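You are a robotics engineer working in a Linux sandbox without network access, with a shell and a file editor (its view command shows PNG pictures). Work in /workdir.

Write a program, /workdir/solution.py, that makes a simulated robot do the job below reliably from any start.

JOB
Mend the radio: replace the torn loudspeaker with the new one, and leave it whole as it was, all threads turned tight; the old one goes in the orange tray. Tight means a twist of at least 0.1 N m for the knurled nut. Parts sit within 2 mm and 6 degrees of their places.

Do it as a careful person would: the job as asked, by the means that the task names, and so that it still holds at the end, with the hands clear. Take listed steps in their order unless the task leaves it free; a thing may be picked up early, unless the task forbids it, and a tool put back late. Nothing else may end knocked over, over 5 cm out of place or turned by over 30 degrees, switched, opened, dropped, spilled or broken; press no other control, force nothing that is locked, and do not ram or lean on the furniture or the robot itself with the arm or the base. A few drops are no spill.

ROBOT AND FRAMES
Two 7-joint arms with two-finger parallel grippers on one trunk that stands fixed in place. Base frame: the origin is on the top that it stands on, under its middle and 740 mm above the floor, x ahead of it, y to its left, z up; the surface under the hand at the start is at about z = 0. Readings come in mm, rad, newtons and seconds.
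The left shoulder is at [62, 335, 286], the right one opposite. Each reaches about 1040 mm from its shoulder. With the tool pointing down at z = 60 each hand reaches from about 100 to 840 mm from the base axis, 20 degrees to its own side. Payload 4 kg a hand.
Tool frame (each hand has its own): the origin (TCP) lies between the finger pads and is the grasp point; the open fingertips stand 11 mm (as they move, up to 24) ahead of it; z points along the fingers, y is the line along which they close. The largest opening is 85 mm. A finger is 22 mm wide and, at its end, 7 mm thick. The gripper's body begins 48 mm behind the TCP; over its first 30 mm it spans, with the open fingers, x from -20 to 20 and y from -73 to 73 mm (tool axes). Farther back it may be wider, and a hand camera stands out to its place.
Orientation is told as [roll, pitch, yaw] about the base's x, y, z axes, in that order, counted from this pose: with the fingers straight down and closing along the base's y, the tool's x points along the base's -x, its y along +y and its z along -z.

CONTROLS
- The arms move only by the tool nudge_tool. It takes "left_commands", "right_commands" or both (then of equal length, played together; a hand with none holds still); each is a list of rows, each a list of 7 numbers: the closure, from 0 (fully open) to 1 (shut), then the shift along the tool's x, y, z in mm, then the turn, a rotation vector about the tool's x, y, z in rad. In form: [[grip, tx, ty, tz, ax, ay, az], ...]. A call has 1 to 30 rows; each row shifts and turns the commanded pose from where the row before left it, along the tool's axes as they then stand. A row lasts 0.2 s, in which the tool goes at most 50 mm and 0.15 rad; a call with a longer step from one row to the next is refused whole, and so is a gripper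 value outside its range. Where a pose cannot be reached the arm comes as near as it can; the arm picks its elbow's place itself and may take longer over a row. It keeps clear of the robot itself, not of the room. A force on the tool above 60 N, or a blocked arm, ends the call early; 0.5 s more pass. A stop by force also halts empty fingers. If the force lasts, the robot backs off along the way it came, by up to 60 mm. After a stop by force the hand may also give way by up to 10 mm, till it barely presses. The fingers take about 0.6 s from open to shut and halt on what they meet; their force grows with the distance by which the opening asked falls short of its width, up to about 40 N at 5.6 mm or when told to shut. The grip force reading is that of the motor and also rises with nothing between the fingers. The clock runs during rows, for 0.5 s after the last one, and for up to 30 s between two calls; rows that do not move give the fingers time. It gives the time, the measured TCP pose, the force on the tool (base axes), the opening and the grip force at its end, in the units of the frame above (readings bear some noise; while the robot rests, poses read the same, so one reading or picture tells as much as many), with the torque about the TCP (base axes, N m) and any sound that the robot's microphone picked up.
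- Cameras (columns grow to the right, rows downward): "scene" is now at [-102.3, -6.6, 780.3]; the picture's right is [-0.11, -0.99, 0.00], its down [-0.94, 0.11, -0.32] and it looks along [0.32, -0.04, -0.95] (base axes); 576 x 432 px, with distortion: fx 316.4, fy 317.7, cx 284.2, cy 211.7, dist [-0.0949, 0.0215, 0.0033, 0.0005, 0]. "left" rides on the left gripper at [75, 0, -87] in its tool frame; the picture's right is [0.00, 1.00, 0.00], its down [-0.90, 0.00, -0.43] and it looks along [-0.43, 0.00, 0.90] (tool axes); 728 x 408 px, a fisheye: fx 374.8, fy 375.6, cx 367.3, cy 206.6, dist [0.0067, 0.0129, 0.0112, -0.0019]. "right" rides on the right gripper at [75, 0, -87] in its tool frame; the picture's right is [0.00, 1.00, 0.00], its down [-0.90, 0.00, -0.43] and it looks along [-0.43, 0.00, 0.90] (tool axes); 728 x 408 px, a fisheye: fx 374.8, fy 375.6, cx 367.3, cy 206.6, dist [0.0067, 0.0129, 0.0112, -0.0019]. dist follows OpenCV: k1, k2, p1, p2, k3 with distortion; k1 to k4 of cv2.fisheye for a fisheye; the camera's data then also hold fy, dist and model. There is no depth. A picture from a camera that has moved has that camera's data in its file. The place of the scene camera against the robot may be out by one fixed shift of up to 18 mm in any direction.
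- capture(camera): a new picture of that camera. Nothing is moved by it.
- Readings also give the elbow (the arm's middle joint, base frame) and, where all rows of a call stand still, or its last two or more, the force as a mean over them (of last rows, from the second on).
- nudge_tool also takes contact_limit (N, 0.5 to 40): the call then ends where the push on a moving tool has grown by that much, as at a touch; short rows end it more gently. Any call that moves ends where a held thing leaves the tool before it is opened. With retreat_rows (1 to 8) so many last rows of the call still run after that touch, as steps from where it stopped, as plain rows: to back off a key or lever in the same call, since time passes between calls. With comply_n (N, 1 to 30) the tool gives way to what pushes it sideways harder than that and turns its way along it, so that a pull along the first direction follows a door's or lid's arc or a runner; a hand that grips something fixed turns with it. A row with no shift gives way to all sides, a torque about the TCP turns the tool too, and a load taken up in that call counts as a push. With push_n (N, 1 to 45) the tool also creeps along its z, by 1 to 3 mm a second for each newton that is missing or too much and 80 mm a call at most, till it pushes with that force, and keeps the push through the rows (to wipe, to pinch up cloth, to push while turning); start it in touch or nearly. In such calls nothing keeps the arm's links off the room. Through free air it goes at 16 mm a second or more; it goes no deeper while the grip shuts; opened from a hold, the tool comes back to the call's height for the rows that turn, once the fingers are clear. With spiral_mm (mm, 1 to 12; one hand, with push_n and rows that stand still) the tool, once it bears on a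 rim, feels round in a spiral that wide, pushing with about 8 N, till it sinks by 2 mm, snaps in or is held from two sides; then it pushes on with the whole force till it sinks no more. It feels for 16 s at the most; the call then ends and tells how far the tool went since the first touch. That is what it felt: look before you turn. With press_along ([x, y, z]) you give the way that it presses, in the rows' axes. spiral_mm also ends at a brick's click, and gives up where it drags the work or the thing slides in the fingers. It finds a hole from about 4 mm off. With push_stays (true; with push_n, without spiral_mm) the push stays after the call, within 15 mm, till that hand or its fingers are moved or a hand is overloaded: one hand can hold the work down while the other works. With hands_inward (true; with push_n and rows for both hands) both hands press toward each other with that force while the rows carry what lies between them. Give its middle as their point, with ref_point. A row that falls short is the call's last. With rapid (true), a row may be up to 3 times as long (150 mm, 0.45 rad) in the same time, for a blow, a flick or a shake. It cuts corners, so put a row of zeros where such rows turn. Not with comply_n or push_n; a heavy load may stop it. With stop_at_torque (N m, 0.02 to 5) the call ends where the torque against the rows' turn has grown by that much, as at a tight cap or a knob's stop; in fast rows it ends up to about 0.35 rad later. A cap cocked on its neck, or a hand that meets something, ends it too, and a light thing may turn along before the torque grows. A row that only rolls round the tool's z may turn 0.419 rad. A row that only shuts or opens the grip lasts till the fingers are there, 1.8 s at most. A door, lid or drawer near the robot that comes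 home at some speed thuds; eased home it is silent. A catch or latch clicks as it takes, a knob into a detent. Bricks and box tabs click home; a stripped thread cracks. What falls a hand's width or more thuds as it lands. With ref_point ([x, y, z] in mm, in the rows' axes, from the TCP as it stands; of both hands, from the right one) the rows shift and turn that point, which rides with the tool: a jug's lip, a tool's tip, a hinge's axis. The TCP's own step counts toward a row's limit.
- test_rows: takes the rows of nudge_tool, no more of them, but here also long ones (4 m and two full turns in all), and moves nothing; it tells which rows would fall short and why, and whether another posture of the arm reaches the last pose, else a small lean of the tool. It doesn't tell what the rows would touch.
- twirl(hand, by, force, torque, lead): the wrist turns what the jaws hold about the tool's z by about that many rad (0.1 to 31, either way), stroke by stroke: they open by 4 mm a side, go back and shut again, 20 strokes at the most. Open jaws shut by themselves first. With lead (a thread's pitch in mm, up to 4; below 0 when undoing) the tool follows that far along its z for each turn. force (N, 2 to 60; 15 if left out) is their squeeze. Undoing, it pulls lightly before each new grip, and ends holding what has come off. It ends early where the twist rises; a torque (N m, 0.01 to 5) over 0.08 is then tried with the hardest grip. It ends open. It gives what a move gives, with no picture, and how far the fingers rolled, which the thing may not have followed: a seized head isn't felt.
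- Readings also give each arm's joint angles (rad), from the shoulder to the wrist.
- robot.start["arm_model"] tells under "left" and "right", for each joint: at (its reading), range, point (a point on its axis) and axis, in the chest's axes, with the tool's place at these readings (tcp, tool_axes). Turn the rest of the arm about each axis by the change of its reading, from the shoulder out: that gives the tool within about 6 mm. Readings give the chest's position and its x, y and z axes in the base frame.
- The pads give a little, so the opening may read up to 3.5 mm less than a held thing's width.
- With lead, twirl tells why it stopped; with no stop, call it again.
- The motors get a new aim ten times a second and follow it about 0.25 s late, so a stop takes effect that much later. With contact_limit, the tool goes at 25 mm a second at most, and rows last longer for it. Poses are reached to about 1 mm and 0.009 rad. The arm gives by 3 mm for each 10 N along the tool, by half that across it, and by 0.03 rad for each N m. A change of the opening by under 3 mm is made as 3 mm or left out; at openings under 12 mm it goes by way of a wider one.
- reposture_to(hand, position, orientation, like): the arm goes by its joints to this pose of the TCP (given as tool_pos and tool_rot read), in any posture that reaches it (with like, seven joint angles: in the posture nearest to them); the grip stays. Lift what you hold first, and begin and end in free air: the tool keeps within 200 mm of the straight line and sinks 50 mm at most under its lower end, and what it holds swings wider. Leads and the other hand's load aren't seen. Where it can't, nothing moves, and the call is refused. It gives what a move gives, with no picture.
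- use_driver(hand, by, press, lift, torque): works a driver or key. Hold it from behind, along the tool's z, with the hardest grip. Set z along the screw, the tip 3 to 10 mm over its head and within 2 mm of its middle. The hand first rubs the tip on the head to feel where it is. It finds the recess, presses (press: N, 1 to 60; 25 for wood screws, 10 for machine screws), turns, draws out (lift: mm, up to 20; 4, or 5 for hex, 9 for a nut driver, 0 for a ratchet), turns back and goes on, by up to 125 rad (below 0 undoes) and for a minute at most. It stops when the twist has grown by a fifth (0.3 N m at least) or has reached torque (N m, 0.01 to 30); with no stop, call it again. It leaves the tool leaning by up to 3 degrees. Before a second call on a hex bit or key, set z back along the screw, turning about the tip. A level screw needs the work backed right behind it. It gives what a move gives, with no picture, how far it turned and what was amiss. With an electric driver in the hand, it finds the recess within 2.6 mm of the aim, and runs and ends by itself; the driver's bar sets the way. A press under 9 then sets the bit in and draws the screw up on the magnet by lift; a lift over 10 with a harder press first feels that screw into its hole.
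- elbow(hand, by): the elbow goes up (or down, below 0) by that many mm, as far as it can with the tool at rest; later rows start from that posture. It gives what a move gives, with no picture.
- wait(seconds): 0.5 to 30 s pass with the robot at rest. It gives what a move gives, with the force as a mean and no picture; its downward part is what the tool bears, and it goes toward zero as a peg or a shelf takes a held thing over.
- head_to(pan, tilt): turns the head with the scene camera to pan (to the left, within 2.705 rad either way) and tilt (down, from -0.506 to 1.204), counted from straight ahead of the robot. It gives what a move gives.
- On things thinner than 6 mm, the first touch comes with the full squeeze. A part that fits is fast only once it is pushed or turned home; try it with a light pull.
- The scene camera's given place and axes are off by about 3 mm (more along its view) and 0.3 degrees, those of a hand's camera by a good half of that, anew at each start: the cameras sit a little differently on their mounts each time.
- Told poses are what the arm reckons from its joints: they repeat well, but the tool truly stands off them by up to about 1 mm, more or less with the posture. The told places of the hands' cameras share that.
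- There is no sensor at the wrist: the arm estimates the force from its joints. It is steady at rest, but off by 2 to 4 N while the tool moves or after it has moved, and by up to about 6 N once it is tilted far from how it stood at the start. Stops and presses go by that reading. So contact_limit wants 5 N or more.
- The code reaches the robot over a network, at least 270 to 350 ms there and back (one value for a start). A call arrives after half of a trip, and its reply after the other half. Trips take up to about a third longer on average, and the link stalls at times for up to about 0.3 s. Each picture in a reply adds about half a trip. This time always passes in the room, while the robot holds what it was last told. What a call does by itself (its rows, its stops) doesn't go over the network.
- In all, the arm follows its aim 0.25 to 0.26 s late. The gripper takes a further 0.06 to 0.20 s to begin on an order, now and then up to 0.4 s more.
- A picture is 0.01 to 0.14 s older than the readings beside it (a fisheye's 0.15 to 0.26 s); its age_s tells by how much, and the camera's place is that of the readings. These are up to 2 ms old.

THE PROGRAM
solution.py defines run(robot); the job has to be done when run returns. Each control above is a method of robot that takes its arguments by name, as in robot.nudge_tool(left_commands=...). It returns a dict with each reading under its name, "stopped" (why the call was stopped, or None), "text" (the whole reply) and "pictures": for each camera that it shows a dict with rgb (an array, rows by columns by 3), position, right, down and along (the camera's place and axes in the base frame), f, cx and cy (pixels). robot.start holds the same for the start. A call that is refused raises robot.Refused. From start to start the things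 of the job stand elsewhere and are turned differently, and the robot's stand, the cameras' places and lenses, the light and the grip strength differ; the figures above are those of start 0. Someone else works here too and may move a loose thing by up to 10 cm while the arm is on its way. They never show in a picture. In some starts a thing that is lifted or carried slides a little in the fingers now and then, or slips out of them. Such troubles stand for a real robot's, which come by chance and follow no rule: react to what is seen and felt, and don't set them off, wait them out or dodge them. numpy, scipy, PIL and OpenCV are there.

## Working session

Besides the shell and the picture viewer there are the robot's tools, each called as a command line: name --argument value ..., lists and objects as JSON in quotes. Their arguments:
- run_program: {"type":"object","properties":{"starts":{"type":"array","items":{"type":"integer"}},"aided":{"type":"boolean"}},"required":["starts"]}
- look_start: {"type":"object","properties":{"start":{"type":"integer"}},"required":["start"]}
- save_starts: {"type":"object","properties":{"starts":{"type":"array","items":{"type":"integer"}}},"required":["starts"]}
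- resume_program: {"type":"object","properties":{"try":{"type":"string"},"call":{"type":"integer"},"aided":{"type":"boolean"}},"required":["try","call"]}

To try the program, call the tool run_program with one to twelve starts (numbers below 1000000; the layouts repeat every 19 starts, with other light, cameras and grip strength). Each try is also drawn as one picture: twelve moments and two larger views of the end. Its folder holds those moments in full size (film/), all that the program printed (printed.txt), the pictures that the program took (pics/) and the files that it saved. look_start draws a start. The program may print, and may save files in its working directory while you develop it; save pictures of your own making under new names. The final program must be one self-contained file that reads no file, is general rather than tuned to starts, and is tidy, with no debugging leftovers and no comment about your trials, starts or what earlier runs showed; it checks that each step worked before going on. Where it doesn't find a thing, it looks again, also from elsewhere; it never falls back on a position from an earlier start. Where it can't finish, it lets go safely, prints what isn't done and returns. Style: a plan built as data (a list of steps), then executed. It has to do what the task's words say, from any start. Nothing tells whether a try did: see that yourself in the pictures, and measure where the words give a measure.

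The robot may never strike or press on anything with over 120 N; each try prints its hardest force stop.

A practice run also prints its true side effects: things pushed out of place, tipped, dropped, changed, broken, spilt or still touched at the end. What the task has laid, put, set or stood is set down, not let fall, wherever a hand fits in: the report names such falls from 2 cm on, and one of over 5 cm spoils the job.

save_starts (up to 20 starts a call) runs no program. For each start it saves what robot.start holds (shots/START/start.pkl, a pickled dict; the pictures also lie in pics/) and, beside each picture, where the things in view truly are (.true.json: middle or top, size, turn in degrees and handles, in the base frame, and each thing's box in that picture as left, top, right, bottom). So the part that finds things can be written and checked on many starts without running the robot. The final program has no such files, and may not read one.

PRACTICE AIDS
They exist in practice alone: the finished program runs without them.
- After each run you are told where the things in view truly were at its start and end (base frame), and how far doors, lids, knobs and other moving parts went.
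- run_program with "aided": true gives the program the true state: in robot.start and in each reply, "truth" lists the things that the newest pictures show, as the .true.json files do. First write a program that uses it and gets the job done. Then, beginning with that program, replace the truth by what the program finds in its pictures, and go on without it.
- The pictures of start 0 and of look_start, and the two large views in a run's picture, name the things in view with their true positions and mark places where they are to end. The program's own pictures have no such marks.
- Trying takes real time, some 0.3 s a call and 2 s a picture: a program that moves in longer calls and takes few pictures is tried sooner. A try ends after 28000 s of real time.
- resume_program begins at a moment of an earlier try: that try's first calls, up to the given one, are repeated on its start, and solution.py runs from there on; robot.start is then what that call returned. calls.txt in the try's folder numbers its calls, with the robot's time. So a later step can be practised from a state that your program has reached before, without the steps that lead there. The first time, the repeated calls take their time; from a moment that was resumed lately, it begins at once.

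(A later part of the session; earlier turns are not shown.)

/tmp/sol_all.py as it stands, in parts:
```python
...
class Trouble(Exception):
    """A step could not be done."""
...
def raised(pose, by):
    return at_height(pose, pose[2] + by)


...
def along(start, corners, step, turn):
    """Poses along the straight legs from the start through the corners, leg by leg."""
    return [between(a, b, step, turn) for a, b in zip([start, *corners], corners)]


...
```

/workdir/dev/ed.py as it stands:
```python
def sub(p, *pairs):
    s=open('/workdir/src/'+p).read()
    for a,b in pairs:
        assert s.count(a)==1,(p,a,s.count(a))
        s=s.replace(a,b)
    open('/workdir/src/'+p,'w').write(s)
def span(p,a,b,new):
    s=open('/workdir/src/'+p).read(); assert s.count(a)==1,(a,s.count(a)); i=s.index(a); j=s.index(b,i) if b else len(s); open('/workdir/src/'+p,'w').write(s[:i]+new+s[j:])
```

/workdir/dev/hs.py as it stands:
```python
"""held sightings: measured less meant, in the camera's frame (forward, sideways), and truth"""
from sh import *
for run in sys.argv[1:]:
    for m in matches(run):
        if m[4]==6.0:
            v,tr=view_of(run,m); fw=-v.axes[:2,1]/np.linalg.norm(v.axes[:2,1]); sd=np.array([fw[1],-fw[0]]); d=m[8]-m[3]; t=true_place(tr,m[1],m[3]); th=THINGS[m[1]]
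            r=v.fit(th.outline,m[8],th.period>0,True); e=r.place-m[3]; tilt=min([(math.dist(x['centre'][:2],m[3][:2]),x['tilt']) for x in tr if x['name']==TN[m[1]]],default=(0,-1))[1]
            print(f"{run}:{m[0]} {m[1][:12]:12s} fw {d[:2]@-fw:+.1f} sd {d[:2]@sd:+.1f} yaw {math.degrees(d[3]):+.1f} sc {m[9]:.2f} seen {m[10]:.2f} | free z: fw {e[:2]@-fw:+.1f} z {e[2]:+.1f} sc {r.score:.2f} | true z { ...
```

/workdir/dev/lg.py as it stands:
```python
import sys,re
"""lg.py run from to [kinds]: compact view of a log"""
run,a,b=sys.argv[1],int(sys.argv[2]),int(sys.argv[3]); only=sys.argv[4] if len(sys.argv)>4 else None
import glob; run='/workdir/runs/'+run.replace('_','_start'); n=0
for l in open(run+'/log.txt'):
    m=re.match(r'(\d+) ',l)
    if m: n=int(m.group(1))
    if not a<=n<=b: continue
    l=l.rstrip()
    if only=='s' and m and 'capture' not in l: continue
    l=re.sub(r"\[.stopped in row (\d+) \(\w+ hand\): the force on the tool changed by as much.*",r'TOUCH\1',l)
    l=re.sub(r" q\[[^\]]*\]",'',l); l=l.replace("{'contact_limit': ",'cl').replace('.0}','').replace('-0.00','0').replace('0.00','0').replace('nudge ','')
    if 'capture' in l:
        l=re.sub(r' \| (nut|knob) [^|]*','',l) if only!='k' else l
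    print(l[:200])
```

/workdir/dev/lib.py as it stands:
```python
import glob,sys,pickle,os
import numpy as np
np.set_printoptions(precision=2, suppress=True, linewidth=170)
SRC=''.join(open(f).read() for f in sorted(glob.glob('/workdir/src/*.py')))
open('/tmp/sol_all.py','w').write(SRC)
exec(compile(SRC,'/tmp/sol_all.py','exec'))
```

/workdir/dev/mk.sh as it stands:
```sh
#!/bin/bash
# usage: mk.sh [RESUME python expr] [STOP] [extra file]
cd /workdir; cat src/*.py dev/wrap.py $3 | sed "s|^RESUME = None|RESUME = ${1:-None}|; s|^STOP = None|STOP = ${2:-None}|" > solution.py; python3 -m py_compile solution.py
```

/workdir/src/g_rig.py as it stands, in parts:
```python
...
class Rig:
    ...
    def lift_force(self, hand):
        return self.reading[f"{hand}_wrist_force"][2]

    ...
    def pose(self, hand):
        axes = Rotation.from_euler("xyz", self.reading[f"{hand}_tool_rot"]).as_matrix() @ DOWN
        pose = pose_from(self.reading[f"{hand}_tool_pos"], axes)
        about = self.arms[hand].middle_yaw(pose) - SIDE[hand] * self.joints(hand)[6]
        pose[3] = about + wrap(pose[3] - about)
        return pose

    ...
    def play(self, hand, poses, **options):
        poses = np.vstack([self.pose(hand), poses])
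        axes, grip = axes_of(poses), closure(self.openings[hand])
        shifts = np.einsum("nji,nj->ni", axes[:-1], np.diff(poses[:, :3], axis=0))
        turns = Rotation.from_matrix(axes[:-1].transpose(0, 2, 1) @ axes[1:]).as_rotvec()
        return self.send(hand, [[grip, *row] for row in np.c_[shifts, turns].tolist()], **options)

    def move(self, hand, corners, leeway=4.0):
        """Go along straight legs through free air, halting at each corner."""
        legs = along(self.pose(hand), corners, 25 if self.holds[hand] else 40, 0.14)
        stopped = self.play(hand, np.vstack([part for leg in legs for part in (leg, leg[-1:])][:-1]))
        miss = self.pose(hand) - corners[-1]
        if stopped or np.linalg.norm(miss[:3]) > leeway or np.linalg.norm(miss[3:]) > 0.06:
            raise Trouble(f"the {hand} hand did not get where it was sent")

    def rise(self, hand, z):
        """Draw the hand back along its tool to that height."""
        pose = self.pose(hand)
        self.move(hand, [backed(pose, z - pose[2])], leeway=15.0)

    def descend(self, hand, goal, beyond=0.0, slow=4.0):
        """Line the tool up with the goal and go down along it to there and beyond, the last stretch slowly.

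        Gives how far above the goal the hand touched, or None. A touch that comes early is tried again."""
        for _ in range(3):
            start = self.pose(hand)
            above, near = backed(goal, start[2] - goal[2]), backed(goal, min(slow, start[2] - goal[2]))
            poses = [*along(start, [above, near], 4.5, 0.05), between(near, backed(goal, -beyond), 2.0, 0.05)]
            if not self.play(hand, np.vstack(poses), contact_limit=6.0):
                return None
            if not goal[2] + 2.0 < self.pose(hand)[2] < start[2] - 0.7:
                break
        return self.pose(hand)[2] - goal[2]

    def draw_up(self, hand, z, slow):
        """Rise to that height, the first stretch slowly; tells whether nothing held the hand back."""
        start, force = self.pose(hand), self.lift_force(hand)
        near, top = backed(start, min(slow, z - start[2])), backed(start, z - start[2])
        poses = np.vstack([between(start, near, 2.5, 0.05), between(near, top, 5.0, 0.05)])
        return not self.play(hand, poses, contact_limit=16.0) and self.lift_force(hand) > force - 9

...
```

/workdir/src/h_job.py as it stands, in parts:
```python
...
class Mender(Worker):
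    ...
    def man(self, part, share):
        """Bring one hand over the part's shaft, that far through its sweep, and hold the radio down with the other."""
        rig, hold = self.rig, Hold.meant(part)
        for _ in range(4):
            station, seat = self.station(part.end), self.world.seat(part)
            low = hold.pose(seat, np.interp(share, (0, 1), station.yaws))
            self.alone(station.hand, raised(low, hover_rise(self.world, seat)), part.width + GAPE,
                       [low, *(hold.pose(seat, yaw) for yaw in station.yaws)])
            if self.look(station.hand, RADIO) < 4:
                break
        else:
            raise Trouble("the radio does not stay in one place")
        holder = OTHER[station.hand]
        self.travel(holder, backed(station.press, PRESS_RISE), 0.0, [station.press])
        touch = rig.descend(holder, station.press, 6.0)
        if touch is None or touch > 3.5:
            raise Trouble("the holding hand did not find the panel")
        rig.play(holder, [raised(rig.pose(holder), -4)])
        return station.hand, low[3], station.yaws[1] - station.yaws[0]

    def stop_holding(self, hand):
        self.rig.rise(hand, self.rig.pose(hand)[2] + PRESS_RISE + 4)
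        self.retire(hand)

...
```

View /tmp/o.png

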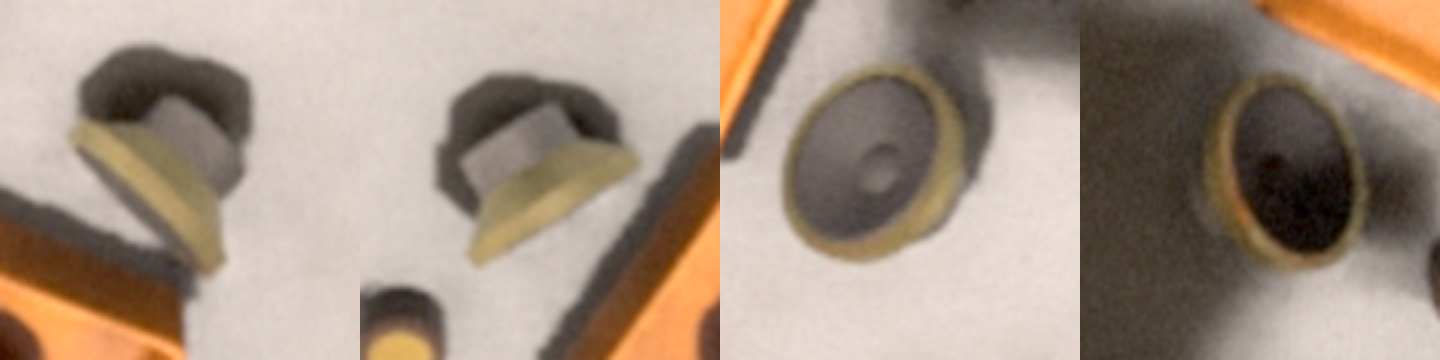

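```bash
cd /workdir/dev && python3 hs.py 028_1 028_5 028_12 028_2 028_3 028_4 028_6| cut -c1-170
```

```text
028_1:170 new loudspea fw -2.9 sd -0.9 yaw +0.0 sc 0.65 seen 0.87 | free z: fw -2.5 z -0.4 sc 0.67 | true z -0.3 tilt 0
028_1:187 new loudspea fw +0.0 sd -0.3 yaw +0.0 sc 0.70 seen 0.95 | free z: fw -0.0 z +0.0 sc 0.70 | true z -0.2 tilt 0
028_1:200 clamp ring w fw -1.9 sd -0.0 yaw -0.2 sc 0.78 seen 0.96 | free z: fw -2.0 z -0.4 sc 0.77 | true z -0.5 tilt 0
028_1:214 front panel  fw -4.3 sd -0.3 yaw -1.0 sc 0.37 seen 0.65 | free z: fw -5.3 z -0.1 sc 0.34 | true z -5.5 tilt 0
028_1:234 front panel  fw -0.7 sd -0.5 yaw +0.0 sc 0.73 seen 0.65 | free z: fw -0.7 z -0.1 sc 0.73 | true z -0.5 tilt 0
028_1:248 volume nut   fw +0.2 sd -0.0 yaw +0.0 sc 0.55 seen 0.81 | free z: fw +0.3 z -0.1 sc 0.55 | true z -0.2 tilt 1
028_1:294 tuning nut   fw +0.6 sd +0.7 yaw +0.0 sc 0.60 seen 0.79 | free z: fw +0.6 z -0.0 sc 0.60 | true z +0.0 tilt 1
028_1:345 volume knob  fw +0.5 sd -0.8 yaw +0.0 sc 0.71 seen 0.86 | free z: fw +0.4 z +0.1 sc 0.71 | true z +0.3 tilt 1
028_1:360 tuning knob  fw -0.7 sd +0.0 yaw +0.0 sc 0.72 seen 0.83 | free z: fw -0.6 z -0.1 sc 0.72 | true z -0.4 tilt 1
028_5:169 new loudspea fw -0.9 sd +0.9 yaw +0.0 sc 0.75 seen 0.92 | free z: fw -0.8 z -0.2 sc 0.76 | true z -0.8 tilt 1
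028_5:184 clamp ring w fw +1.4 sd +1.3 yaw -0.1 sc 0.79 seen 0.96 | free z: fw +1.3 z -0.4 sc 0.79 | true z +0.2 tilt 0
028_5:200 front panel  fw +0.4 sd +0.5 yaw -0.1 sc 0.80 seen 0.65 | free z: fw +1.3 z +0.0 sc 0.08 | true z -3.7 tilt 0
028_5:207 front panel  fw -0.2 sd +0.1 yaw -0.0 sc 0.77 seen 0.65 | free z: fw +0.7 z -0.0 sc 0.08 | true z -3.7 tilt 0
028_5:214 front panel  fw +0.4 sd -0.1 yaw -0.1 sc 0.78 seen 0.65 | free z: fw +1.0 z -0.0 sc 0.08 | true z -4.2 tilt 0
028_5:235 front panel  fw -0.9 sd +1.0 yaw +0.1 sc 0.80 seen 0.65 | free z: fw -0.8 z +0.5 sc 0.79 | true z -0.2 tilt 0
028_5:263 volume nut   fw +0.0 sd +0.9 yaw +0.0 sc 0.57 seen 0.82 | free z: fw +0.1 z -0.1 sc 0.57 | true z +0.4 tilt 0
028_5:310 tuning nut   fw +0.4 sd -0.4 yaw +0.0 sc 0.62 seen 0.82 | free z: fw +0.4 z -0.0 sc 0.62 | true z +0.7 tilt 1
028_5:366 volume knob  fw +0.7 sd +0.4 yaw +0.0 sc 0.81 seen 0.83 | free z: fw +0.7 z +0.0 sc 0.81 | true z +0.5 tilt 1
028_5:381 tuning knob  fw +0.3 sd +0.7 yaw +0.0 sc 0.71 seen 0.86 | free z: fw +0.3 z +0.0 sc 0.71 | true z +0.6 tilt 0
028_2:178 new loudspea fw -0.6 sd +0.2 yaw +0.0 sc 0.59 seen 0.95 | free z: fw -0.6 z -0.0 sc 0.58 | true z -0.1 tilt 0
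028_2:193 clamp ring w fw -1.9 sd +1.0 yaw -0.0 sc 0.77 seen 0.94 | free z: fw -2.0 z -0.4 sc 0.77 | true z +0.4 tilt 0
028_2:209 front panel  fw +0.2 sd -0.0 yaw -0.3 sc 0.74 seen 0.65 | free z: fw +0.2 z -0.1 sc 0.73 | true z -1.3 tilt 0
028_2:223 volume nut   fw -0.0 sd -0.7 yaw +0.0 sc 0.49 seen 0.85 | free z: fw -0.1 z -0.0 sc 0.49 | true z +0.0 tilt 0
028_2:271 tuning nut   fw +0.1 sd +0.9 yaw +0.0 sc 0.52 seen 0.79 | free z: fw +0.1 z -0.0 sc 0.52 | true z -0.4 tilt 0
028_2:325 volume knob  fw +0.4 sd +1.0 yaw +0.0 sc 0.74 seen 0.86 | free z: fw +0.4 z +0.0 sc 0.74 | true z +0.0 tilt 1
028_2:341 tuning knob  fw +1.0 sd -1.5 yaw +0.0 sc 0.59 seen 0.87 | free z: fw +1.0 z +0.1 sc 0.59 | true z +0.6 tilt 1
028_3:169 new loudspea fw -0.3 sd +0.1 yaw +0.0 sc 0.73 seen 0.95 | free z: fw -0.4 z +0.2 sc 0.73 | true z +0.0 tilt 1
028_3:184 clamp ring w fw -0.1 sd -1.1 yaw -0.0 sc 0.78 seen 0.94 | free z: fw -0.1 z -0.1 sc 0.78 | true z -0.4 tilt 0
028_3:200 front panel  fw +0.1 sd +0.1 yaw +0.2 sc 0.70 seen 0.65 | free z: fw -0.0 z -0.3 sc 0.68 | true z +0.1 tilt 0
028_3:214 volume nut   fw +0.0 sd -0.3 yaw +0.0 sc 0.57 seen 0.93 | free z: fw +0.1 z -0.1 sc 0.57 | true z -0.2 tilt 0
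028_3:267 tuning nut   fw -0.1 sd +0.4 yaw +0.0 sc 0.63 seen 0.82 | free z: fw -0.1 z -0.0 sc 0.63 | true z +0.2 tilt 0
028_3:321 volume knob  fw +1.4 sd +0.1 yaw +0.0 sc 0.77 seen 0.79 | free z: fw +1.5 z -0.1 sc 0.77 | true z -0.3 tilt 0
028_3:334 tuning knob  fw -1.2 sd -0.8 yaw +0.0 sc 0.73 seen 0.90 | free z: fw -1.2 z -0.1 sc 0.74 | true z +0.7 tilt 0
028_4:169 new loudspea fw +0.0 sd +0.6 yaw +0.0 sc 0.60 seen 0.90 | free z: fw +0.1 z -0.1 sc 0.61 | true z -1.5 tilt 1
028_4:182 clamp ring w fw +0.1 sd -0.6 yaw +0.3 sc 0.74 seen 0.98 | free z: fw +0.0 z -0.2 sc 0.74 | true z -0.5 tilt 0
028_4:196 front panel  fw -0.2 sd +0.5 yaw -0.0 sc 0.77 seen 0.65 | free z: fw -0.1 z +0.1 sc 0.77 | true z -0.5 tilt 0
028_4:208 volume nut   fw -0.3 sd -1.3 yaw +0.0 sc 0.66 seen 0.77 | free z: fw -0.3 z -0.1 sc 0.66 | true z +0.5 tilt 1
028_4:263 tuning nut   fw +1.0 sd -1.7 yaw +0.0 sc 0.60 seen 0.74 | free z: fw +1.0 z -0.0 sc 0.60 | true z +0.9 tilt 1
028_4:337 volume knob  fw -0.1 sd +0.3 yaw +0.0 sc 0.77 seen 0.86 | free z: fw -0.0 z -0.1 sc 0.77 | true z +0.2 tilt 0
028_4:350 tuning knob  fw +0.1 sd -0.6 yaw +0.0 sc 0.79 seen 0.86 | free z: fw +0.2 z -0.1 sc 0.79 | true z +0.2 tilt 0
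028_6:173 new loudspea fw +0.6 sd +1.2 yaw +0.0 sc 0.61 seen 0.90 | free z: fw +0.9 z -0.4 sc 0.61 | true z -0.6 tilt 0
028_6:186 clamp ring w fw -0.5 sd +0.7 yaw -0.2 sc 0.80 seen 0.96 | free z: fw -0.5 z -0.2 sc 0.80 | true z -0.4 tilt 1
028_6:202 front panel  fw -0.8 sd +0.3 yaw +0.1 sc 0.79 seen 0.65 | free z: fw -0.8 z +0.0 sc 0.78 | true z -0.1 tilt 0
028_6:214 volume nut   fw -0.1 sd +0.4 yaw +0.0 sc 0.65 seen 0.96 | free z: fw -0.2 z -0.0 sc 0.63 | true z +0.0 tilt 1
028_6:267 tuning nut   fw +0.1 sd -0.4 yaw +0.0 sc 0.61 seen 0.82 | free z: fw +0.1 z +0.0 sc 0.60 | true z -0.5 tilt 0
028_6:314 volume knob  fw +0.4 sd +0.5 yaw +0.0 sc 0.64 seen 0.86 | free z: fw +0.4 z -0.0 sc 0.62 | true z +0.0 tilt 1
028_6:329 tuning knob  fw +0.3 sd +0.6 yaw +0.0 sc 0.78 seen 0.83 | free z: fw +0.3 z +0.0 sc 0.78 | true z +0.4 tilt 1
```

```bash
cd /workdir/dev && python3 lg.py 028_4 272 305 | cut -c1-150; python3 lg.py 028_5 388 400 | cut -c1-150
```

```text
272 t875 l 15r cl6 [202.9 38.7 61.3 0.12 -0.19 -2.09] F[-2.3 0.9 2.3] Mz0.12 w0.0 TOUCH15
273 t876 l 1r  [202.9 38.8 60.8 0.12 -0.19 -2.09] F[-3.5 1.8 10.6] Mz0.14 w0.0
274 t879 r 10r cl6 [217.5 -70.4 61.7 0 0 -2.33] F[-1.7 -0.3 -0.9] Mz0.18 w27.9
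275 t880 r 1r  [218.1 -70.1 62.3 0 0 -2.33] F[-1.7 -0.7 -1.3] Mz0.22 w27.9
276 t888 r 24r  [217.7 -69.7 62.7 0 0 -2.34] F[-1.8 -0.6 -2.6] Mz0.07 w27.9
277 t896 r 24r  [217.7 -69.6 62.8 0 0 -2.34] F[-0.9 -1.3 -0.9] Mz-0.08 w27.6
278 t905 r 24r  [218.0 -69.8 62.3 0 0 -2.34] F[-0.7 0.9 -0.1] Mz0.05 w27.9
279 t913 r 24r  [217.8 -69.6 62.4 0 0 -2.33] F[-0.6 -1.8 -0.7] Mz0.07 w27.9
280 t917 r 12r  [218.6 -69.9 62.5 0 -0.01 -2.34] F[-0.9 0.1 -0.5] Mz-0.11 w27.9
281 t928 r 30r  [218.1 -70.1 62.7 0 0 -2.33] F[-0.7 -0.8 -1.3] Mz-0.16 w27.9
282 t939 r 30r  [218.6 -70.4 61.8 0 0 -2.34] F[-0.6 -1.4 0.1] Mz-0.12 w27.9
283 t950 r 30r  [218.2 -69.4 62.0 0 -0.01 -2.34] F[-1.4 -1.7 -1.9] Mz-0.09 w27.9
284 t961 r 30r  [217.5 -69.8 63.0 0 -0.01 -2.33] F[-0.6 -0.8 -0.6] Mz-0.01 w27.9
285 t972 r 30r  [218.3 -69.7 62.3 0 0 -2.33] F[-0.2 -1.7 -1.7] Mz-0.08 w27.9
286 t976 r 10r  [218.4 -70.1 62.4 0 0 -2.33] F[-0.1 0.0 0.1] Mz-0.04 w27.9
287 t978 r 4r  [218.0 -72.1 62.4 0.01 0 2.96] F[-1.2 -4.9 1.2] Mz0.09 w20.3
288 t979 r 1r  [217.0 -72.6 62.2 0.01 0 2.76] F[-0.7 -6.1 1.5] Mz-0.11 w19.6
289 t980 r 1r  [216.5 -72.9 62.2 0.01 0 2.57] F[-3.3 -6.3 0.0] Mz0.30 w19.2
290 t981 r 1r  [216.2 -73.3 62.2 0.01 0 2.38] F[-3.8 -7.2 1.6] Mz0.32 w19.2
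291 t984 r 5r  [217.6 -69.2 62.7 0 0 -2.34] F[-0.8 -0.8 -0.8] Mz-0.15 w27.9
292 t986 r 4r  [218.2 -72.6 62.5 0.01 0 2.97] F[0.6 -6.0 1.1] Mz-0.03 w19.2
293 t987 r 1r  [217.1 -73.7 62.3 0.01 -0.01 2.78] F[-2.5 -7.1 0.5] Mz0.49 w19.6
294 t988 r 1r  [216.5 -75.1 62.4 0.01 0 2.57] F[-1.5 -9.3 2.1] Mz0.22 w19.9
295 t989 r 1r  [218.3 -73.3 61.8 0.01 0 2.37] F[-0.3 -6.5 -0.2] Mz-0.03 w0.0
296 t991 r 5r  [219.2 -65.4 63.6 0 0.01 -2.33] F[0.6 5.2 -0.1] Mz-0.27 w28.3
!! While trying to turn the tuning nut tight: the fingers have lost the tuning nut.
297 t992 l 1r  [202.5 40.7 67.2 0.12 -0.19 -2.09] F[-1.8 0.6 0.1] Mz0.05 w0.0
298 t993 r 1r  [218.1 -70.0 92.7 0 0 -2.34] F[0.4 -0.9 -1.1] Mz-0.04 w27.9
299 t995 l 5r  [234.8 101.4 239.9 0 -0.01 -2.08] F[-0.9 -0.2 0.7] Mz0.03 w30.0
300 t1003 repos l 0r  [360.1 319.8 419.7 0 0 2.62] F[-1.4 0.9 0.8] Mz0.10 w30.0
301 t1005 r 4r  [218.2 -70.3 239.9 0 0 -2.34] F[0.6 -0.8 -1.4] Mz-0.09 w30.8
302 t1008 repos r 0r  [359.9 -320.2 420.4 0 0 -2.62] F[-0.7 0.5 -0.8] Mz-0.03 w30.8
303 t1012 r 11r  [217.2 -70.0 97.4 0 0 -2.33] F[-0.7 0.8 -0.1] Mz-0.16 w30.8
304 capture right case 204,-2 z0 y-103 | loudspeaker 204,-2 z4 y-130 | grille 204,-2 z28 y-104 | panel 204,-2 z22 y-103| knob 237,-151 z0 y-150| knob 
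    see radio r9 guess [216.3 -0.1 0.0 -1.55] -> [212.5 -2.7 0.0 -1.67] (-95.5) score 0.23 seen 0.72
    see radio r30 guess [216.3 -0.1 0.0 -1.55] -> [203.6 -1.3 0.0 -1.80] (-103.2) score 0.80 seen 0.64
305 t1019 r 19r  [186.1 -70.0 97.0 -0.01 0 0.29] F[-1.2 -0.2 -0.1] Mz0.14 w30.8
388 t1258 r 4r  [214.3 -72.4 240.3 0 0 2.84] F[0.9 -1.9 0.6] Mz-0.06 w30.1
389 t1264 repos r 0r  [359.6 -320.7 420.1 0 0 -2.62] F[-1.0 0.2 0.3] Mz0.11 w30.1
390 t1268 l 13r  [217.3 -2.5 68.9 0 0 1.53] F[-0.1 -0.2 2.1] Mz-0.27 w70.1
391 capture left case 215,-3 z0 y-92 | loudspeaker 215,-3 z4 y21 | grille 215,-3 z28 y-93 | panel 215,-3 z22 y-92| knob 218,67 z48 y-93| knob 212,-73 
    see radio r9 guess [216.7 -3.5 0.0 -1.61] -> [214.6 -2.5 0.0 -1.61] (-92.4) score 0.69 seen 0.74
392 t1273 l 12r cl6 [213.8 -2.7 27.2 0 0 1.53] F[0.0 -1.2 2.0] Mz0.16 w70.1
393 t1275 l 1r  [214.1 -3.0 27.4 0 0 1.53] F[-0.4 -1.1 6.6] Mz0.27 w57.9
394 t1276 l 3r cl16 [213.9 -3.3 30.7 0 0 1.52] F[0.0 -0.9 -2.7] Mz-0.05 w57.9
395 t1278 l 1r  [214.1 -3.3 27.9 0 0 1.52] F[-0.8 -0.4 -4.0] Mz0.04 w57.9
!! While trying to put the radio back in its place: the radio does not come free.
396 t1279 l 1r  [214.2 -3.4 29.2 -0.01 0 1.52] F[-0.2 0.4 1.3] Mz-0.01 w70.4
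397 t1280 l 1r  [214.3 -2.9 58.5 -0.01 0 1.52] F[-0.1 -0.3 1.5] Mz-0.09 w70.4
398 t1282 l 5r  [214.2 -3.1 239.9 0 0 1.52] F[-0.7 -1.0 1.1] Mz-0.06 w30.4
399 t1285 repos l 0r  [359.6 320.1 420.3 0 0 2.62] F[1.5 -0.3 3.3] Mz-0.03 w30.4
400 t1289 l 13r  [216.4 -2.1 68.0 0 0 1.53] F[0.7 0.1 0.0] Mz0.03 w70.4
```

```bash
cd /workdir/dev && python3 - <<'E'
from ed import *
span('g_rig.py','    def move(self, hand, corners','    def rise(','''    def move(self, hand, corners, leeway=4.0):
        """Go along straight legs through free air, halting at each corner; a small miss is made up for."""
        for _ in range(3):
            legs = along(self.pose(hand), corners, 25 if self.holds[hand] else 40, 0.14)
            stopped = self.play(hand, np.vstack([part for leg in legs for part in (leg, leg[-1:])][:-1]))
            off, askew = np.linalg.norm((self.pose(hand) - corners[-1]).reshape(2, 3), axis=1)
            if stopped or off > 20 or askew > 0.2:
                break
            if off < leeway and askew < 0.06:
                return
            corners = corners[-1:]
        raise Trouble(f"the {hand} hand did not get where it was sent")

''')
sub('g_rig.py',("start, force = self.pose(hand), self.lift_force(hand)","start = self.pose(hand)"),("self.lift_force(hand) > force - 9","self.lift_force(hand) > -11"))
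sub('h_job.py',("raised(rig.pose(holder), -4)","raised(rig.pose(holder), -6.5)"),("PRESS_RISE + 4)","PRESS_RISE + 6)"))
E
./mk.sh; cat fake.py | head -80
```

```text
"""A crude stand-in for the robot, to try the planning on many layouts."""
from common import *
import lib
class Refused(Exception): pass
class Fake:
    Refused=Refused
    def __init__(s,seed,W):
        s.start=dict(start(seed)); s.arms=arms_of(s.start); s.W=W; s.t=0; s.r=dict(s.start); s.r['text']=''; s.calls=0; s.pics=0; s.m=None; s.worst={}
        s.p={h:np.array(s.r[h+'_tool_pos'],float) for h in HANDS}; s.A={h:Rotation.from_euler('xyz',s.r[h+'_tool_rot']).as_matrix()@DOWN for h in HANDS}
        s.tight=0
    def read(s,h,q):
        s.r=dict(s.r); s.r[h+'_tool_pos']=s.p[h].tolist(); s.r[h+'_tool_rot']=Rotation.from_matrix(s.A[h]@DOWN).as_euler('xyz').tolist(); s.r[h+'_joint angles']=list(q); s.r['time']=s.t; s.r['stopped']=None; s.r['text']=''
    def gripped(s,h):
        m=s.m
        if m.rig.holds[h]: return m.rig.holds[h].thing
        if RADIO not in m.world.places: return None
        tip=s.p[h]+s.A[h][:,2]*22; best=None
        for t in [*m.world.unbooked().places,*m.world.fitted]:
            if t in (LEAFLET,TRAY) or (t in m.world.fitted and ((t is RING and PANEL in m.world.fitted) or (t in (OLD_SPEAKER,NEW_SPEAKER) and RING in m.world.fitted))): continue
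            pl=m.world.place(t); d=math.dist(pl[:2],tip[:2]); dz=abs(tip[2]-pl[2]-t.bite-(3 if t.end else 0))
            if d<(80 if t.length>100 else 8) and dz<6.5 and (best is None or dz<best[0]): best=(dz,t)
    def nudge_tool(s,left_commands=None,right_commands=None,contact_limit=None,push_n=None):
        h='left' if left_commands else 'right'; rows=left_commands or right_commands; assert 1<=len(rows)<=30
        q=np.array(s.r[h+'_joint angles']); s.calls+=1; s.t+=0.9; stopped=None; m=s.m; w=s.r[h+'_grip_width']
        for g,*v in rows:
            v=np.array(v); roll=not np.any(v[:5]); assert np.linalg.norm(v[:3])<=50 and np.linalg.norm(v[3:])<=(0.419 if roll else 0.15),v
            s.p[h]=s.p[h]+s.A[h]@v[:3]; s.A[h]=s.A[h]@Rotation.from_rotvec(v[3:]).as_matrix(); s.t+=0.2 if np.any(v) or len(rows)>1 and g<1 else 0.5
            pose=pose_from(s.p[h],s.A[h]); f=s.arms[h].follow(q,[pose,pose],-9); assert f,'unreachable'
            q=f[0][-1]; s.worst['room']=min(s.worst.get('room',9),s.arms[h].room(q).min())
            t=s.gripped(h) if g==1 else None; w=t.width if t else 85*(1-g)
            if t and t in NUTS.values() and m.turns[t]<=0 and len(rows)==1 and np.any(v): s.tight+=1; w+=(s.tight%2)*1.4-0.7
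            if contact_limit and v[2]>0.3:
                hold=m.rig.holds[h]; z=None
                if hold:
                    pl=hold.place(pose); pl1=pl+(0,0,9,0); b=m.world.bearer(pl1) ; z=pl[2]-(0 if b is None else 4 if b is TRAY else 42 if hold.thing in NUTS.values() else hold.thing.seat)
                else:
                    sp=carried(finger_spheres(w),pose[None])[0]; low=(sp[:,2]-sp[:,3]).min(); z=low-(36 if w<1 else 44 if w<13 else 0)
                if z<0: s.p[h][2]-=z; stopped='touch'; break
        s.read(h,q); s.r[h+'_grip_width']=w; s.r['stopped']=stopped
        if push_n and push_n>15: s.r['text']='heard: snap'
        return s.r
    def reposture_to(s,hand,position,orientation,like):
        s.p[hand]=np.array(position); s.A[hand]=Rotation.from_euler('xyz',orientation).as_matrix()@DOWN; s.t+=2; s.read(hand,like); s.worst['rep']=s.worst.get('rep',0)+1; return s.r
    def elbow(s,hand,by):
        q=np.array(s.r[hand+'_joint angles']); pose=pose_from(s.p[hand],s.A[hand]); s.t+=2; s.worst['elb']=s.worst.get('elb',0)+1
        for _ in range(60):
            q2=q.copy(); q2[2]*=0.9; f=s.arms[hand].follow(q2,[pose,pose],0.02)
            if not f: break
            q=f[0][-1]
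        s.read(hand,q); return s.r
    def head_to(s,pan,tilt): return s.r
def fake_run(seed,W,verbose=False):
    R=Fake(seed,W); rng=np.random.default_rng(seed)
    class V:
        def fit(s,o,place,turns=True,give=0): return Sighting(np.array(place,float),1,1)
        def best_match(s,t,o,place,reach,twist): return Sighting(np.array(place,float),1,1)
    class M(Mender):
        def sight(s,view,thing,place): return place+np.r_[rng.normal(0,0.3,2),0,rng.normal(0,0.003)*bool(thing.period)]
        def survey(s,things):
            for h in HANDS: s.retire(h)
            if RADIO not in s.world.places: s.world=W
    m=M(R); R.m=m
    def view(c): R.pics+=1; R.t+=0.5; return V()
    m.rig.view=view; t0=time.process_time(); notes=[]
    for words,action,*things in PLAN:
        t1=time.process_time(); ts=R.t
        ok=carry_out(m,R,words,action,*things)
        if verbose: print(f'   {words}: sim {R.t-ts:.0f} cpu {time.process_time()-t1:.1f}',[m.world.places[t][:2].round() for t in things if t in m.world.places])
        if not ok: break
    return f'{"ok " if ok else "FAIL "+words} sim {R.t:.0f} calls {R.calls} pics {R.pics} cpu {time.process_time()-t0:.0f} {({k:round(float(v),2) for k,v in R.worst.items()})}'
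if __name__=='__main__':
    for s in map(int,[a for a in sys.argv[1:] if a!='-v']): print(s,fake_run(s,true_world(s),'-v' in sys.argv),flush=True)
```

run_program --starts '[13,14,16,17,18,19,20,21,22,23,24,25]' --aided true

```text
start 13: the program ran to its end; ended at 1100 s after 326 calls; force stops 0; side effects: none; picture: runs/029_start13/film.png
truly, at the start (base frame, mm): radio case middle [206.0, 46.0, 29.0], turned -97.0 degrees; new loudspeaker middle [127.0, 201.0, 12.0], turned -62.0 degrees; speaker grille middle [206.0, 46.0, 34.0], turned -97.0 degrees; radio front panel middle [206.0, 46.0, 29.0], turned -97.0 degrees; knurled nut middle [215.0, 116.0, 40.0], turned -97.0 degrees; radio knob middle [215.0, 116.0, 56.0], turned -97.0 degrees; knurled nut middle [198.0, -23.0, 40.0], turned -97.0 degrees; radio knob middle [198.0, -23.0, 56.0], turned -97.0 degrees; orange tray top [130.0, -140.0, 4.0], turned -90.0 degrees; leaflet middle [393.0, -33.0, 133.0], turned -87.0 degrees; orange tray middle [130.0, -140.0, 13.0], turned -90.0 degrees
truly, at the end (base frame, mm): radio case middle [207.0, 48.0, 29.0], turned -100.0 degrees; speaker grille middle [207.0, 48.0, 34.0], turned -101.0 degrees; radio front panel middle [208.0, 48.0, 29.0], turned -100.0 degrees; knurled nut middle [219.0, 117.0, 40.0], turned 93.0 degrees; radio knob middle [219.0, 117.0, 56.0], turned -100.0 degrees; knurled nut middle [195.0, -21.0, 40.0], turned -145.0 degrees; radio knob middle [195.0, -21.0, 56.0], turned -101.0 degrees; torn loudspeaker middle [130.0, -140.0, 16.0], turned -90.0 degrees; orange tray top [130.0, -140.0, 4.0], turned -90.0 degrees; leaflet middle [393.0, -33.0, 133.0], turned -87.0 degrees
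all done, t 1100.2 calls 326

start 14: the program ran to its end; ended at 638 s after 183 calls; force stops 0; side effects: pr torn is still touched; picture: runs/029_start14/film.png
truly, at the start (base frame, mm): radio case middle [169.0, 136.0, 29.0], turned -84.0 degrees; new loudspeaker middle [63.0, 186.0, 12.0], turned -156.0 degrees; speaker grille middle [169.0, 136.0, 34.0], turned -84.0 degrees; radio front panel middle [169.0, 136.0, 29.0], turned -84.0 degrees; knurled nut middle [161.0, 206.0, 40.0], turned -84.0 degrees; radio knob middle [161.0, 206.0, 56.0], turned -84.0 degrees; knurled nut middle [176.0, 66.0, 40.0], turned -84.0 degrees; radio knob middle [176.0, 66.0, 56.0], turned -84.0 degrees; orange tray top [131.0, -97.0, 4.0], turned -173.0 degrees; leaflet middle [378.0, -17.0, 133.0], turned -97.0 degrees; orange tray middle [131.0, -97.0, 13.0], turned -173.0 degrees
truly, at the end (base frame, mm): radio case middle [240.0, -4.0, 29.0], turned -88.0 degrees; new loudspeaker middle [63.0, 186.0, 12.0], turned -156.0 degrees; clamp ring middle [144.0, 225.0, 2.0], turned 165.0 degrees; speaker grille middle [144.0, 225.0, 7.0], turned 165.0 degrees; radio front panel middle [143.0, 135.0, 7.0], turned -165.0 degrees; knurled nut middle [220.0, -165.0, 4.0], turned -15.0 degrees; radio knob middle [147.0, 29.0, 8.0], turned -120.0 degrees; knurled nut middle [-1.0, 195.0, 4.0], turned 116.0 degrees; radio knob middle [265.0, 211.0, 8.0], turned -60.0 degrees; torn loudspeaker middle [242.0, -5.0, 23.0], turned -93.0 degrees; orange tray top [131.0, -97.0, 4.0], turned -173.0 degrees; leaflet middle [378.0, -17.0, 133.0], turned -96.0 degrees; orange tray middle [131.0, -97.0, 13.0], turned -173.0 degrees
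While trying to lay the torn loudspeaker in the tray: the fingers missed the torn loudspeaker.
While trying to lay the torn loudspeaker in the tray: the fingers missed the torn loudspeaker.
While trying to lay the torn loudspeaker in the tray: the fingers missed the torn loudspeaker.
While trying to lay the torn loudspeaker in the tray: the fingers missed the torn loudspeaker.
FAILED at 12 lay the torn loudspeaker in the tray call 183

start 16: the program ran to its end; ended at 1105 s after 342 calls; force stops 0; side effects: none; picture: runs/029_start16/film.png
truly, at the start (base frame, mm): radio case middle [178.0, -55.0, 29.0], turned 64.0 degrees; new loudspeaker middle [28.0, -117.0, 12.0], turned 51.0 degrees; speaker grille middle [178.0, -55.0, 34.0], turned 64.0 degrees; radio front panel middle [178.0, -55.0, 29.0], turned 64.0 degrees; knurled nut middle [148.0, -118.0, 40.0], turned 64.0 degrees; radio knob middle [148.0, -118.0, 56.0], turned 64.0 degrees; knurled nut middle [209.0, 8.0, 40.0], turned 64.0 degrees; radio knob middle [209.0, 8.0, 56.0], turned 64.0 degrees; orange tray top [98.0, 127.0, 4.0], turned -68.0 degrees
truly, at the end (base frame, mm): radio case middle [178.0, -52.0, 29.0], turned 64.0 degrees; speaker grille middle [177.0, -53.0, 34.0], turned 64.0 degrees; radio front panel middle [178.0, -53.0, 29.0], turned 64.0 degrees; radio knob middle [147.0, -115.0, 56.0], turned 64.0 degrees; knurled nut middle [208.0, 11.0, 40.0], turned 79.0 degrees; radio knob middle [208.0, 11.0, 56.0], turned 64.0 degrees; torn loudspeaker middle [99.0, 127.0, 16.0], turned 97.0 degrees; orange tray top [98.0, 127.0, 4.0], turned -68.0 degrees
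all done, t 1105.0 calls 342

start 17: the program ran to its end; ended at 1176 s after 366 calls; force stops 0; side effects: none; picture: runs/029_start17/film.png
truly, at the start (base frame, mm): radio case middle [185.0, 80.0, 29.0], turned -29.0 degrees; new loudspeaker middle [109.0, 209.0, 12.0], turned 151.0 degrees; speaker grille middle [185.0, 80.0, 34.0], turned -29.0 degrees; radio front panel middle [185.0, 80.0, 29.0], turned -29.0 degrees; knurled nut middle [124.0, 114.0, 40.0], turned -29.0 degrees; radio knob middle [124.0, 114.0, 56.0], turned -29.0 degrees; knurled nut middle [247.0, 46.0, 40.0], turned -29.0 degrees; radio knob middle [247.0, 46.0, 56.0], turned -29.0 degrees; orange tray top [130.0, -140.0, 4.0], turned -90.0 degrees; leaflet middle [405.0, 27.0, 133.0], turned -89.0 degrees
truly, at the end (base frame, mm): radio case middle [187.0, 79.0, 29.0], turned -29.0 degrees; speaker grille middle [187.0, 80.0, 34.0], turned -28.0 degrees; radio front panel middle [187.0, 79.0, 29.0], turned -29.0 degrees; knurled nut middle [125.0, 113.0, 40.0], turned 132.0 degrees; radio knob middle [125.0, 113.0, 56.0], turned -28.0 degrees; knurled nut middle [248.0, 46.0, 40.0], turned 115.0 degrees; radio knob middle [248.0, 46.0, 56.0], turned -29.0 degrees; torn loudspeaker middle [130.0, -140.0, 16.0], turned -75.0 degrees; orange tray top [130.0, -140.0, 4.0], turned -90.0 degrees; leaflet middle [405.0, 27.0, 133.0], turned -89.0 degrees
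all done, t 1175.7 calls 366

start 18: the program ran to its end; ended at 1198 s after 362 calls; force stops 0; side effects: none; picture: runs/029_start18/film.png
truly, at the start (base frame, mm): radio case middle [147.0, 66.0, 29.0], turned 68.0 degrees; new loudspeaker middle [19.0, -107.0, 12.0], turned -81.0 degrees; speaker grille middle [147.0, 66.0, 34.0], turned 68.0 degrees; radio front panel middle [147.0, 66.0, 29.0], turned 68.0 degrees; knurled nut middle [121.0, 2.0, 40.0], turned 68.0 degrees; radio knob middle [121.0, 2.0, 56.0], turned 68.0 degrees; knurled nut middle [174.0, 131.0, 40.0], turned 68.0 degrees; radio knob middle [174.0, 131.0, 56.0], turned 68.0 degrees; orange tray top [1.0, 148.0, 4.0], turned 120.0 degrees; orange tray middle [1.0, 148.0, 13.0], turned 120.0 degrees
truly, at the end (base frame, mm): radio case middle [148.0, 68.0, 29.0], turned 67.0 degrees; speaker grille middle [148.0, 67.0, 34.0], turned 67.0 degrees; radio front panel middle [149.0, 68.0, 29.0], turned 67.0 degrees; knurled nut middle [121.0, 3.0, 40.0], turned 41.0 degrees; radio knob middle [121.0, 3.0, 56.0], turned 57.0 degrees; knurled nut middle [175.0, 132.0, 40.0], turned 18.0 degrees; radio knob middle [175.0, 132.0, 56.0], turned 67.0 degrees; torn loudspeaker middle [1.0, 147.0, 16.0], turned 91.0 degrees; orange tray top [1.0, 148.0, 4.0], turned 120.0 degrees
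While trying to press on the volume knob: no hand can carry the volume knob from where it is.
all done, t 1198.3 calls 362

start 19: the program ran to its end; ended at 1117 s after 326 calls; force stops 0; side effects: none; picture: runs/029_start19/film.png
truly, at the start (base frame, mm): radio case middle [195.0, -25.0, 29.0], turned -87.0 degrees; new loudspeaker middle [163.0, 142.0, 12.0], turned -171.0 degrees; speaker grille middle [195.0, -25.0, 34.0], turned -87.0 degrees; radio front panel middle [195.0, -25.0, 29.0], turned -87.0 degrees; knurled nut middle [191.0, 45.0, 40.0], turned -87.0 degrees; radio knob middle [191.0, 45.0, 56.0], turned -87.0 degrees; knurled nut middle [198.0, -95.0, 40.0], turned -87.0 degrees; radio knob middle [198.0, -95.0, 56.0], turned -87.0 degrees; orange tray top [80.0, -190.0, 4.0], turned -90.0 degrees; leaflet middle [351.0, 28.0, 133.0], turned -87.0 degrees; orange tray middle [80.0, -190.0, 13.0], turned -90.0 degrees
truly, at the end (base frame, mm): radio case middle [193.0, -22.0, 29.0], turned -92.0 degrees; speaker grille middle [193.0, -22.0, 34.0], turned -90.0 degrees; radio front panel middle [193.0, -22.0, 29.0], turned -92.0 degrees; knurled nut middle [195.0, 48.0, 40.0], turned -122.0 degrees; radio knob middle [195.0, 48.0, 56.0], turned -91.0 degrees; knurled nut middle [191.0, -92.0, 40.0], turned -119.0 degrees; radio knob middle [191.0, -92.0, 56.0], turned -92.0 degrees; torn loudspeaker middle [80.0, -191.0, 16.0], turned -30.0 degrees; orange tray top [80.0, -190.0, 4.0], turned -90.0 degrees; leaflet middle [351.0, 28.0, 133.0], turned -87.0 degrees
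all done, t 1117.0 calls 326

start 20: the program ran to its end; ended at 1181 s after 360 calls; force stops 0; side effects: none; picture: runs/029_start20/film.png
truly, at the start (base frame, mm): radio case middle [103.0, 25.0, 29.0], turned -85.0 degrees; new loudspeaker middle [106.0, 203.0, 12.0], turned -56.0 degrees; speaker grille middle [103.0, 25.0, 34.0], turned -85.0 degrees; radio front panel middle [103.0, 25.0, 29.0], turned -85.0 degrees; knurled nut middle [97.0, 95.0, 40.0], turned -85.0 degrees; radio knob middle [97.0, 95.0, 56.0], turned -85.0 degrees; knurled nut middle [109.0, -45.0, 40.0], turned -85.0 degrees; radio knob middle [109.0, -45.0, 56.0], turned -85.0 degrees; orange tray top [148.0, -211.0, 4.0], turned 174.0 degrees; leaflet middle [363.0, 12.0, 133.0], turned -80.0 degrees
truly, at the end (base frame, mm): radio case middle [100.0, 27.0, 29.0], turned -85.0 degrees; speaker grille middle [100.0, 27.0, 34.0], turned -85.0 degrees; radio front panel middle [100.0, 27.0, 29.0], turned -85.0 degrees; knurled nut middle [94.0, 97.0, 40.0], turned -140.0 degrees; radio knob middle [94.0, 97.0, 56.0], turned -83.0 degrees; knurled nut middle [105.0, -43.0, 40.0], turned -115.0 degrees; radio knob middle [105.0, -43.0, 56.0], turned -86.0 degrees; torn loudspeaker middle [149.0, -211.0, 16.0], turned -60.0 degrees; orange tray top [148.0, -211.0, 4.0], turned 174.0 degrees
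While trying to seat the new loudspeaker: the new loudspeaker has shifted in the fingers.
all done, t 1180.5 calls 360

start 21: the program ran to its end; ended at 663 s after 185 calls; force stops 0; side effects: none; picture: runs/029_start21/film.png
truly, at the start (base frame, mm): radio case middle [140.0, 35.0, 29.0], turned -118.0 degrees; new loudspeaker middle [6.0, 217.0, 12.0], turned 106.0 degrees; speaker grille middle [140.0, 35.0, 34.0], turned -118.0 degrees; radio front panel middle [140.0, 35.0, 29.0], turned -118.0 degrees; knurled nut middle [172.0, 97.0, 40.0], turned -118.0 degrees; radio knob middle [172.0, 97.0, 56.0], turned -118.0 degrees; knurled nut middle [108.0, -27.0, 40.0], turned -118.0 degrees; radio knob middle [108.0, -27.0, 56.0], turned -118.0 degrees; orange tray top [80.0, -190.0, 4.0], turned -90.0 degrees; leaflet middle [350.0, 33.0, 133.0], turned -94.0 degrees
truly, at the end (base frame, mm): radio case middle [194.0, 3.0, 29.0], turned -89.0 degrees; new loudspeaker middle [119.0, 125.0, 12.0], turned 100.0 degrees; clamp ring middle [-57.0, -180.0, 2.0], turned -90.0 degrees; speaker grille middle [-57.0, -180.0, 7.0], turned -90.0 degrees; radio front panel middle [155.0, 222.0, 19.0], turned 58.0 degrees; knurled nut middle [183.0, -210.0, 4.0], turned -29.0 degrees; radio knob middle [183.0, -150.0, 8.0], turned -45.0 degrees; knurled nut middle [229.0, 225.0, 4.0], turned 2.0 degrees; radio knob middle [122.0, -74.0, 8.0], turned -75.0 degrees; torn loudspeaker middle [81.0, -190.0, 16.0], turned -30.0 degrees; orange tray top [80.0, -190.0, 4.0], turned -90.0 degrees; leaflet middle [350.0, 33.0, 133.0], turned -94.0 degrees
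While trying to seat the new loudspeaker: no hand can carry the new loudspeaker from where it is.
While trying to seat the new loudspeaker: no hand can carry the new loudspeaker from where it is.
While trying to seat the new loudspeaker: no hand can carry the new loudspeaker from where it is.
While trying to seat the new loudspeaker: no hand can carry the new loudspeaker from where it is.
FAILED at 13 seat the new loudspeaker call 185

start 22: the program ran to its end; ended at 1185 s after 361 calls; force stops 0; side effects: none; picture: runs/029_start22/film.png
truly, at the start (base frame, mm): radio case middle [157.0, 90.0, 29.0], turned -75.0 degrees; new loudspeaker middle [218.0, 275.0, 12.0], turned -76.0 degrees; speaker grille middle [157.0, 90.0, 34.0], turned -75.0 degrees; radio front panel middle [157.0, 90.0, 29.0], turned -75.0 degrees; knurled nut middle [139.0, 158.0, 40.0], turned -75.0 degrees; radio knob middle [139.0, 158.0, 56.0], turned -75.0 degrees; knurled nut middle [175.0, 23.0, 40.0], turned -75.0 degrees; radio knob middle [175.0, 23.0, 56.0], turned -75.0 degrees; orange tray top [157.0, -94.0, 4.0], turned -85.0 degrees; leaflet middle [371.0, 50.0, 133.0], turned -89.0 degrees; orange tray middle [157.0, -94.0, 13.0], turned -85.0 degrees
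truly, at the end (base frame, mm): radio case middle [158.0, 89.0, 29.0], turned -76.0 degrees; speaker grille middle [158.0, 89.0, 34.0], turned -77.0 degrees; radio front panel middle [158.0, 89.0, 29.0], turned -76.0 degrees; knurled nut middle [141.0, 157.0, 40.0], turned -43.0 degrees; radio knob middle [141.0, 157.0, 56.0], turned -75.0 degrees; knurled nut middle [175.0, 21.0, 40.0], turned 128.0 degrees; radio knob middle [175.0, 21.0, 56.0], turned -77.0 degrees; torn loudspeaker middle [157.0, -94.0, 16.0], turned -85.0 degrees; orange tray top [157.0, -94.0, 4.0], turned -85.0 degrees; leaflet middle [371.0, 50.0, 133.0], turned -89.0 degrees
While trying to set the tuning nut on its shaft: no hand can carry the tuning nut from where it is.
all done, t 1184.5 calls 361

start 23: the program ran to its end; ended at 1205 s after 384 calls; force stops 0; side effects: none; picture: runs/029_start23/film.png
truly, at the start (base frame, mm): radio case middle [160.0, 61.0, 29.0], turned -130.0 degrees; new loudspeaker middle [152.0, 230.0, 12.0], turned 125.0 degrees; speaker grille middle [160.0, 61.0, 34.0], turned -130.0 degrees; radio front panel middle [160.0, 61.0, 29.0], turned -130.0 degrees; knurled nut middle [204.0, 115.0, 40.0], turned -130.0 degrees; radio knob middle [204.0, 115.0, 56.0], turned -130.0 degrees; knurled nut middle [115.0, 7.0, 40.0], turned -130.0 degrees; radio knob middle [115.0, 7.0, 56.0], turned -130.0 degrees; orange tray top [130.0, -190.0, 4.0], turned -90.0 degrees; leaflet middle [393.0, -94.0, 133.0], turned -88.0 degrees
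truly, at the end (base frame, mm): radio case middle [159.0, 63.0, 29.0], turned -130.0 degrees; speaker grille middle [159.0, 64.0, 34.0], turned -132.0 degrees; radio front panel middle [159.0, 63.0, 29.0], turned -130.0 degrees; knurled nut middle [204.0, 117.0, 40.0], turned -142.0 degrees; radio knob middle [204.0, 117.0, 56.0], turned -131.0 degrees; knurled nut middle [114.0, 9.0, 40.0], turned -138.0 degrees; radio knob middle [114.0, 9.0, 56.0], turned -131.0 degrees; torn loudspeaker middle [131.0, -191.0, 16.0], turned -60.0 degrees; orange tray top [130.0, -190.0, 4.0], turned -90.0 degrees; leaflet middle [393.0, -94.0, 133.0], turned -88.0 degrees
While trying to set the tuning nut on its shaft: the tuning nut does not go into its seat.
all done, t 1204.4 calls 384

start 24: the program ran to its end; ended at 1214 s after 368 calls; force stops 0; side effects: none; picture: runs/029_start24/film.png
truly, at the start (base frame, mm): radio case middle [193.0, 72.0, 29.0], turned -88.0 degrees; new loudspeaker middle [45.0, 96.0, 12.0], turned 38.0 degrees; speaker grille middle [193.0, 72.0, 34.0], turned -88.0 degrees; radio front panel middle [193.0, 72.0, 29.0], turned -88.0 degrees; knurled nut middle [190.0, 142.0, 40.0], turned -88.0 degrees; radio knob middle [190.0, 142.0, 56.0], turned -88.0 degrees; knurled nut middle [195.0, 2.0, 40.0], turned -88.0 degrees; radio knob middle [195.0, 2.0, 56.0], turned -88.0 degrees; orange tray top [181.0, -195.0, 4.0], turned 73.0 degrees; leaflet middle [374.0, -44.0, 133.0], turned -86.0 degrees; orange tray middle [181.0, -195.0, 13.0], turned 73.0 degrees
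truly, at the end (base frame, mm): radio case middle [192.0, 71.0, 29.0], turned -88.0 degrees; speaker grille middle [192.0, 71.0, 34.0], turned -88.0 degrees; radio front panel middle [192.0, 71.0, 29.0], turned -88.0 degrees; knurled nut middle [190.0, 141.0, 40.0], turned -139.0 degrees; radio knob middle [190.0, 141.0, 56.0], turned -87.0 degrees; knurled nut middle [194.0, 1.0, 40.0], turned -51.0 degrees; radio knob middle [194.0, 1.0, 56.0], turned -89.0 degrees; torn loudspeaker middle [181.0, -195.0, 16.0], turned -93.0 degrees; orange tray top [181.0, -195.0, 4.0], turned 73.0 degrees; leaflet middle [374.0, -44.0, 133.0], turned -86.0 degrees
all done, t 1214.1 calls 368

start 25: the program ran to its end; ended at 1147 s after 356 calls; force stops 0; side effects: none; picture: runs/029_start25/film.png
truly, at the start (base frame, mm): radio case middle [163.0, 120.0, 29.0], turned -93.0 degrees; new loudspeaker middle [64.0, 100.0, 12.0], turned 42.0 degrees; speaker grille middle [163.0, 120.0, 34.0], turned -93.0 degrees; radio front panel middle [163.0, 120.0, 29.0], turned -93.0 degrees; knurled nut middle [166.0, 190.0, 40.0], turned -93.0 degrees; radio knob middle [166.0, 190.0, 56.0], turned -93.0 degrees; knurled nut middle [159.0, 50.0, 40.0], turned -93.0 degrees; radio knob middle [159.0, 50.0, 56.0], turned -93.0 degrees; orange tray top [130.0, -140.0, 4.0], turned -90.0 degrees; leaflet middle [362.0, -12.0, 133.0], turned -92.0 degrees
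truly, at the end (base frame, mm): radio case middle [162.0, 122.0, 29.0], turned -93.0 degrees; speaker grille middle [162.0, 122.0, 34.0], turned -93.0 degrees; radio front panel middle [162.0, 122.0, 29.0], turned -93.0 degrees; knurled nut middle [166.0, 192.0, 40.0], turned -164.0 degrees; radio knob middle [166.0, 192.0, 56.0], turned -93.0 degrees; knurled nut middle [157.0, 52.0, 40.0], turned 71.0 degrees; radio knob middle [157.0, 52.0, 56.0], turned -94.0 degrees; torn loudspeaker middle [131.0, -145.0, 16.0], turned -90.0 degrees; orange tray top [130.0, -140.0, 4.0], turned -90.0 degrees
all done, t 1146.9 calls 356
```

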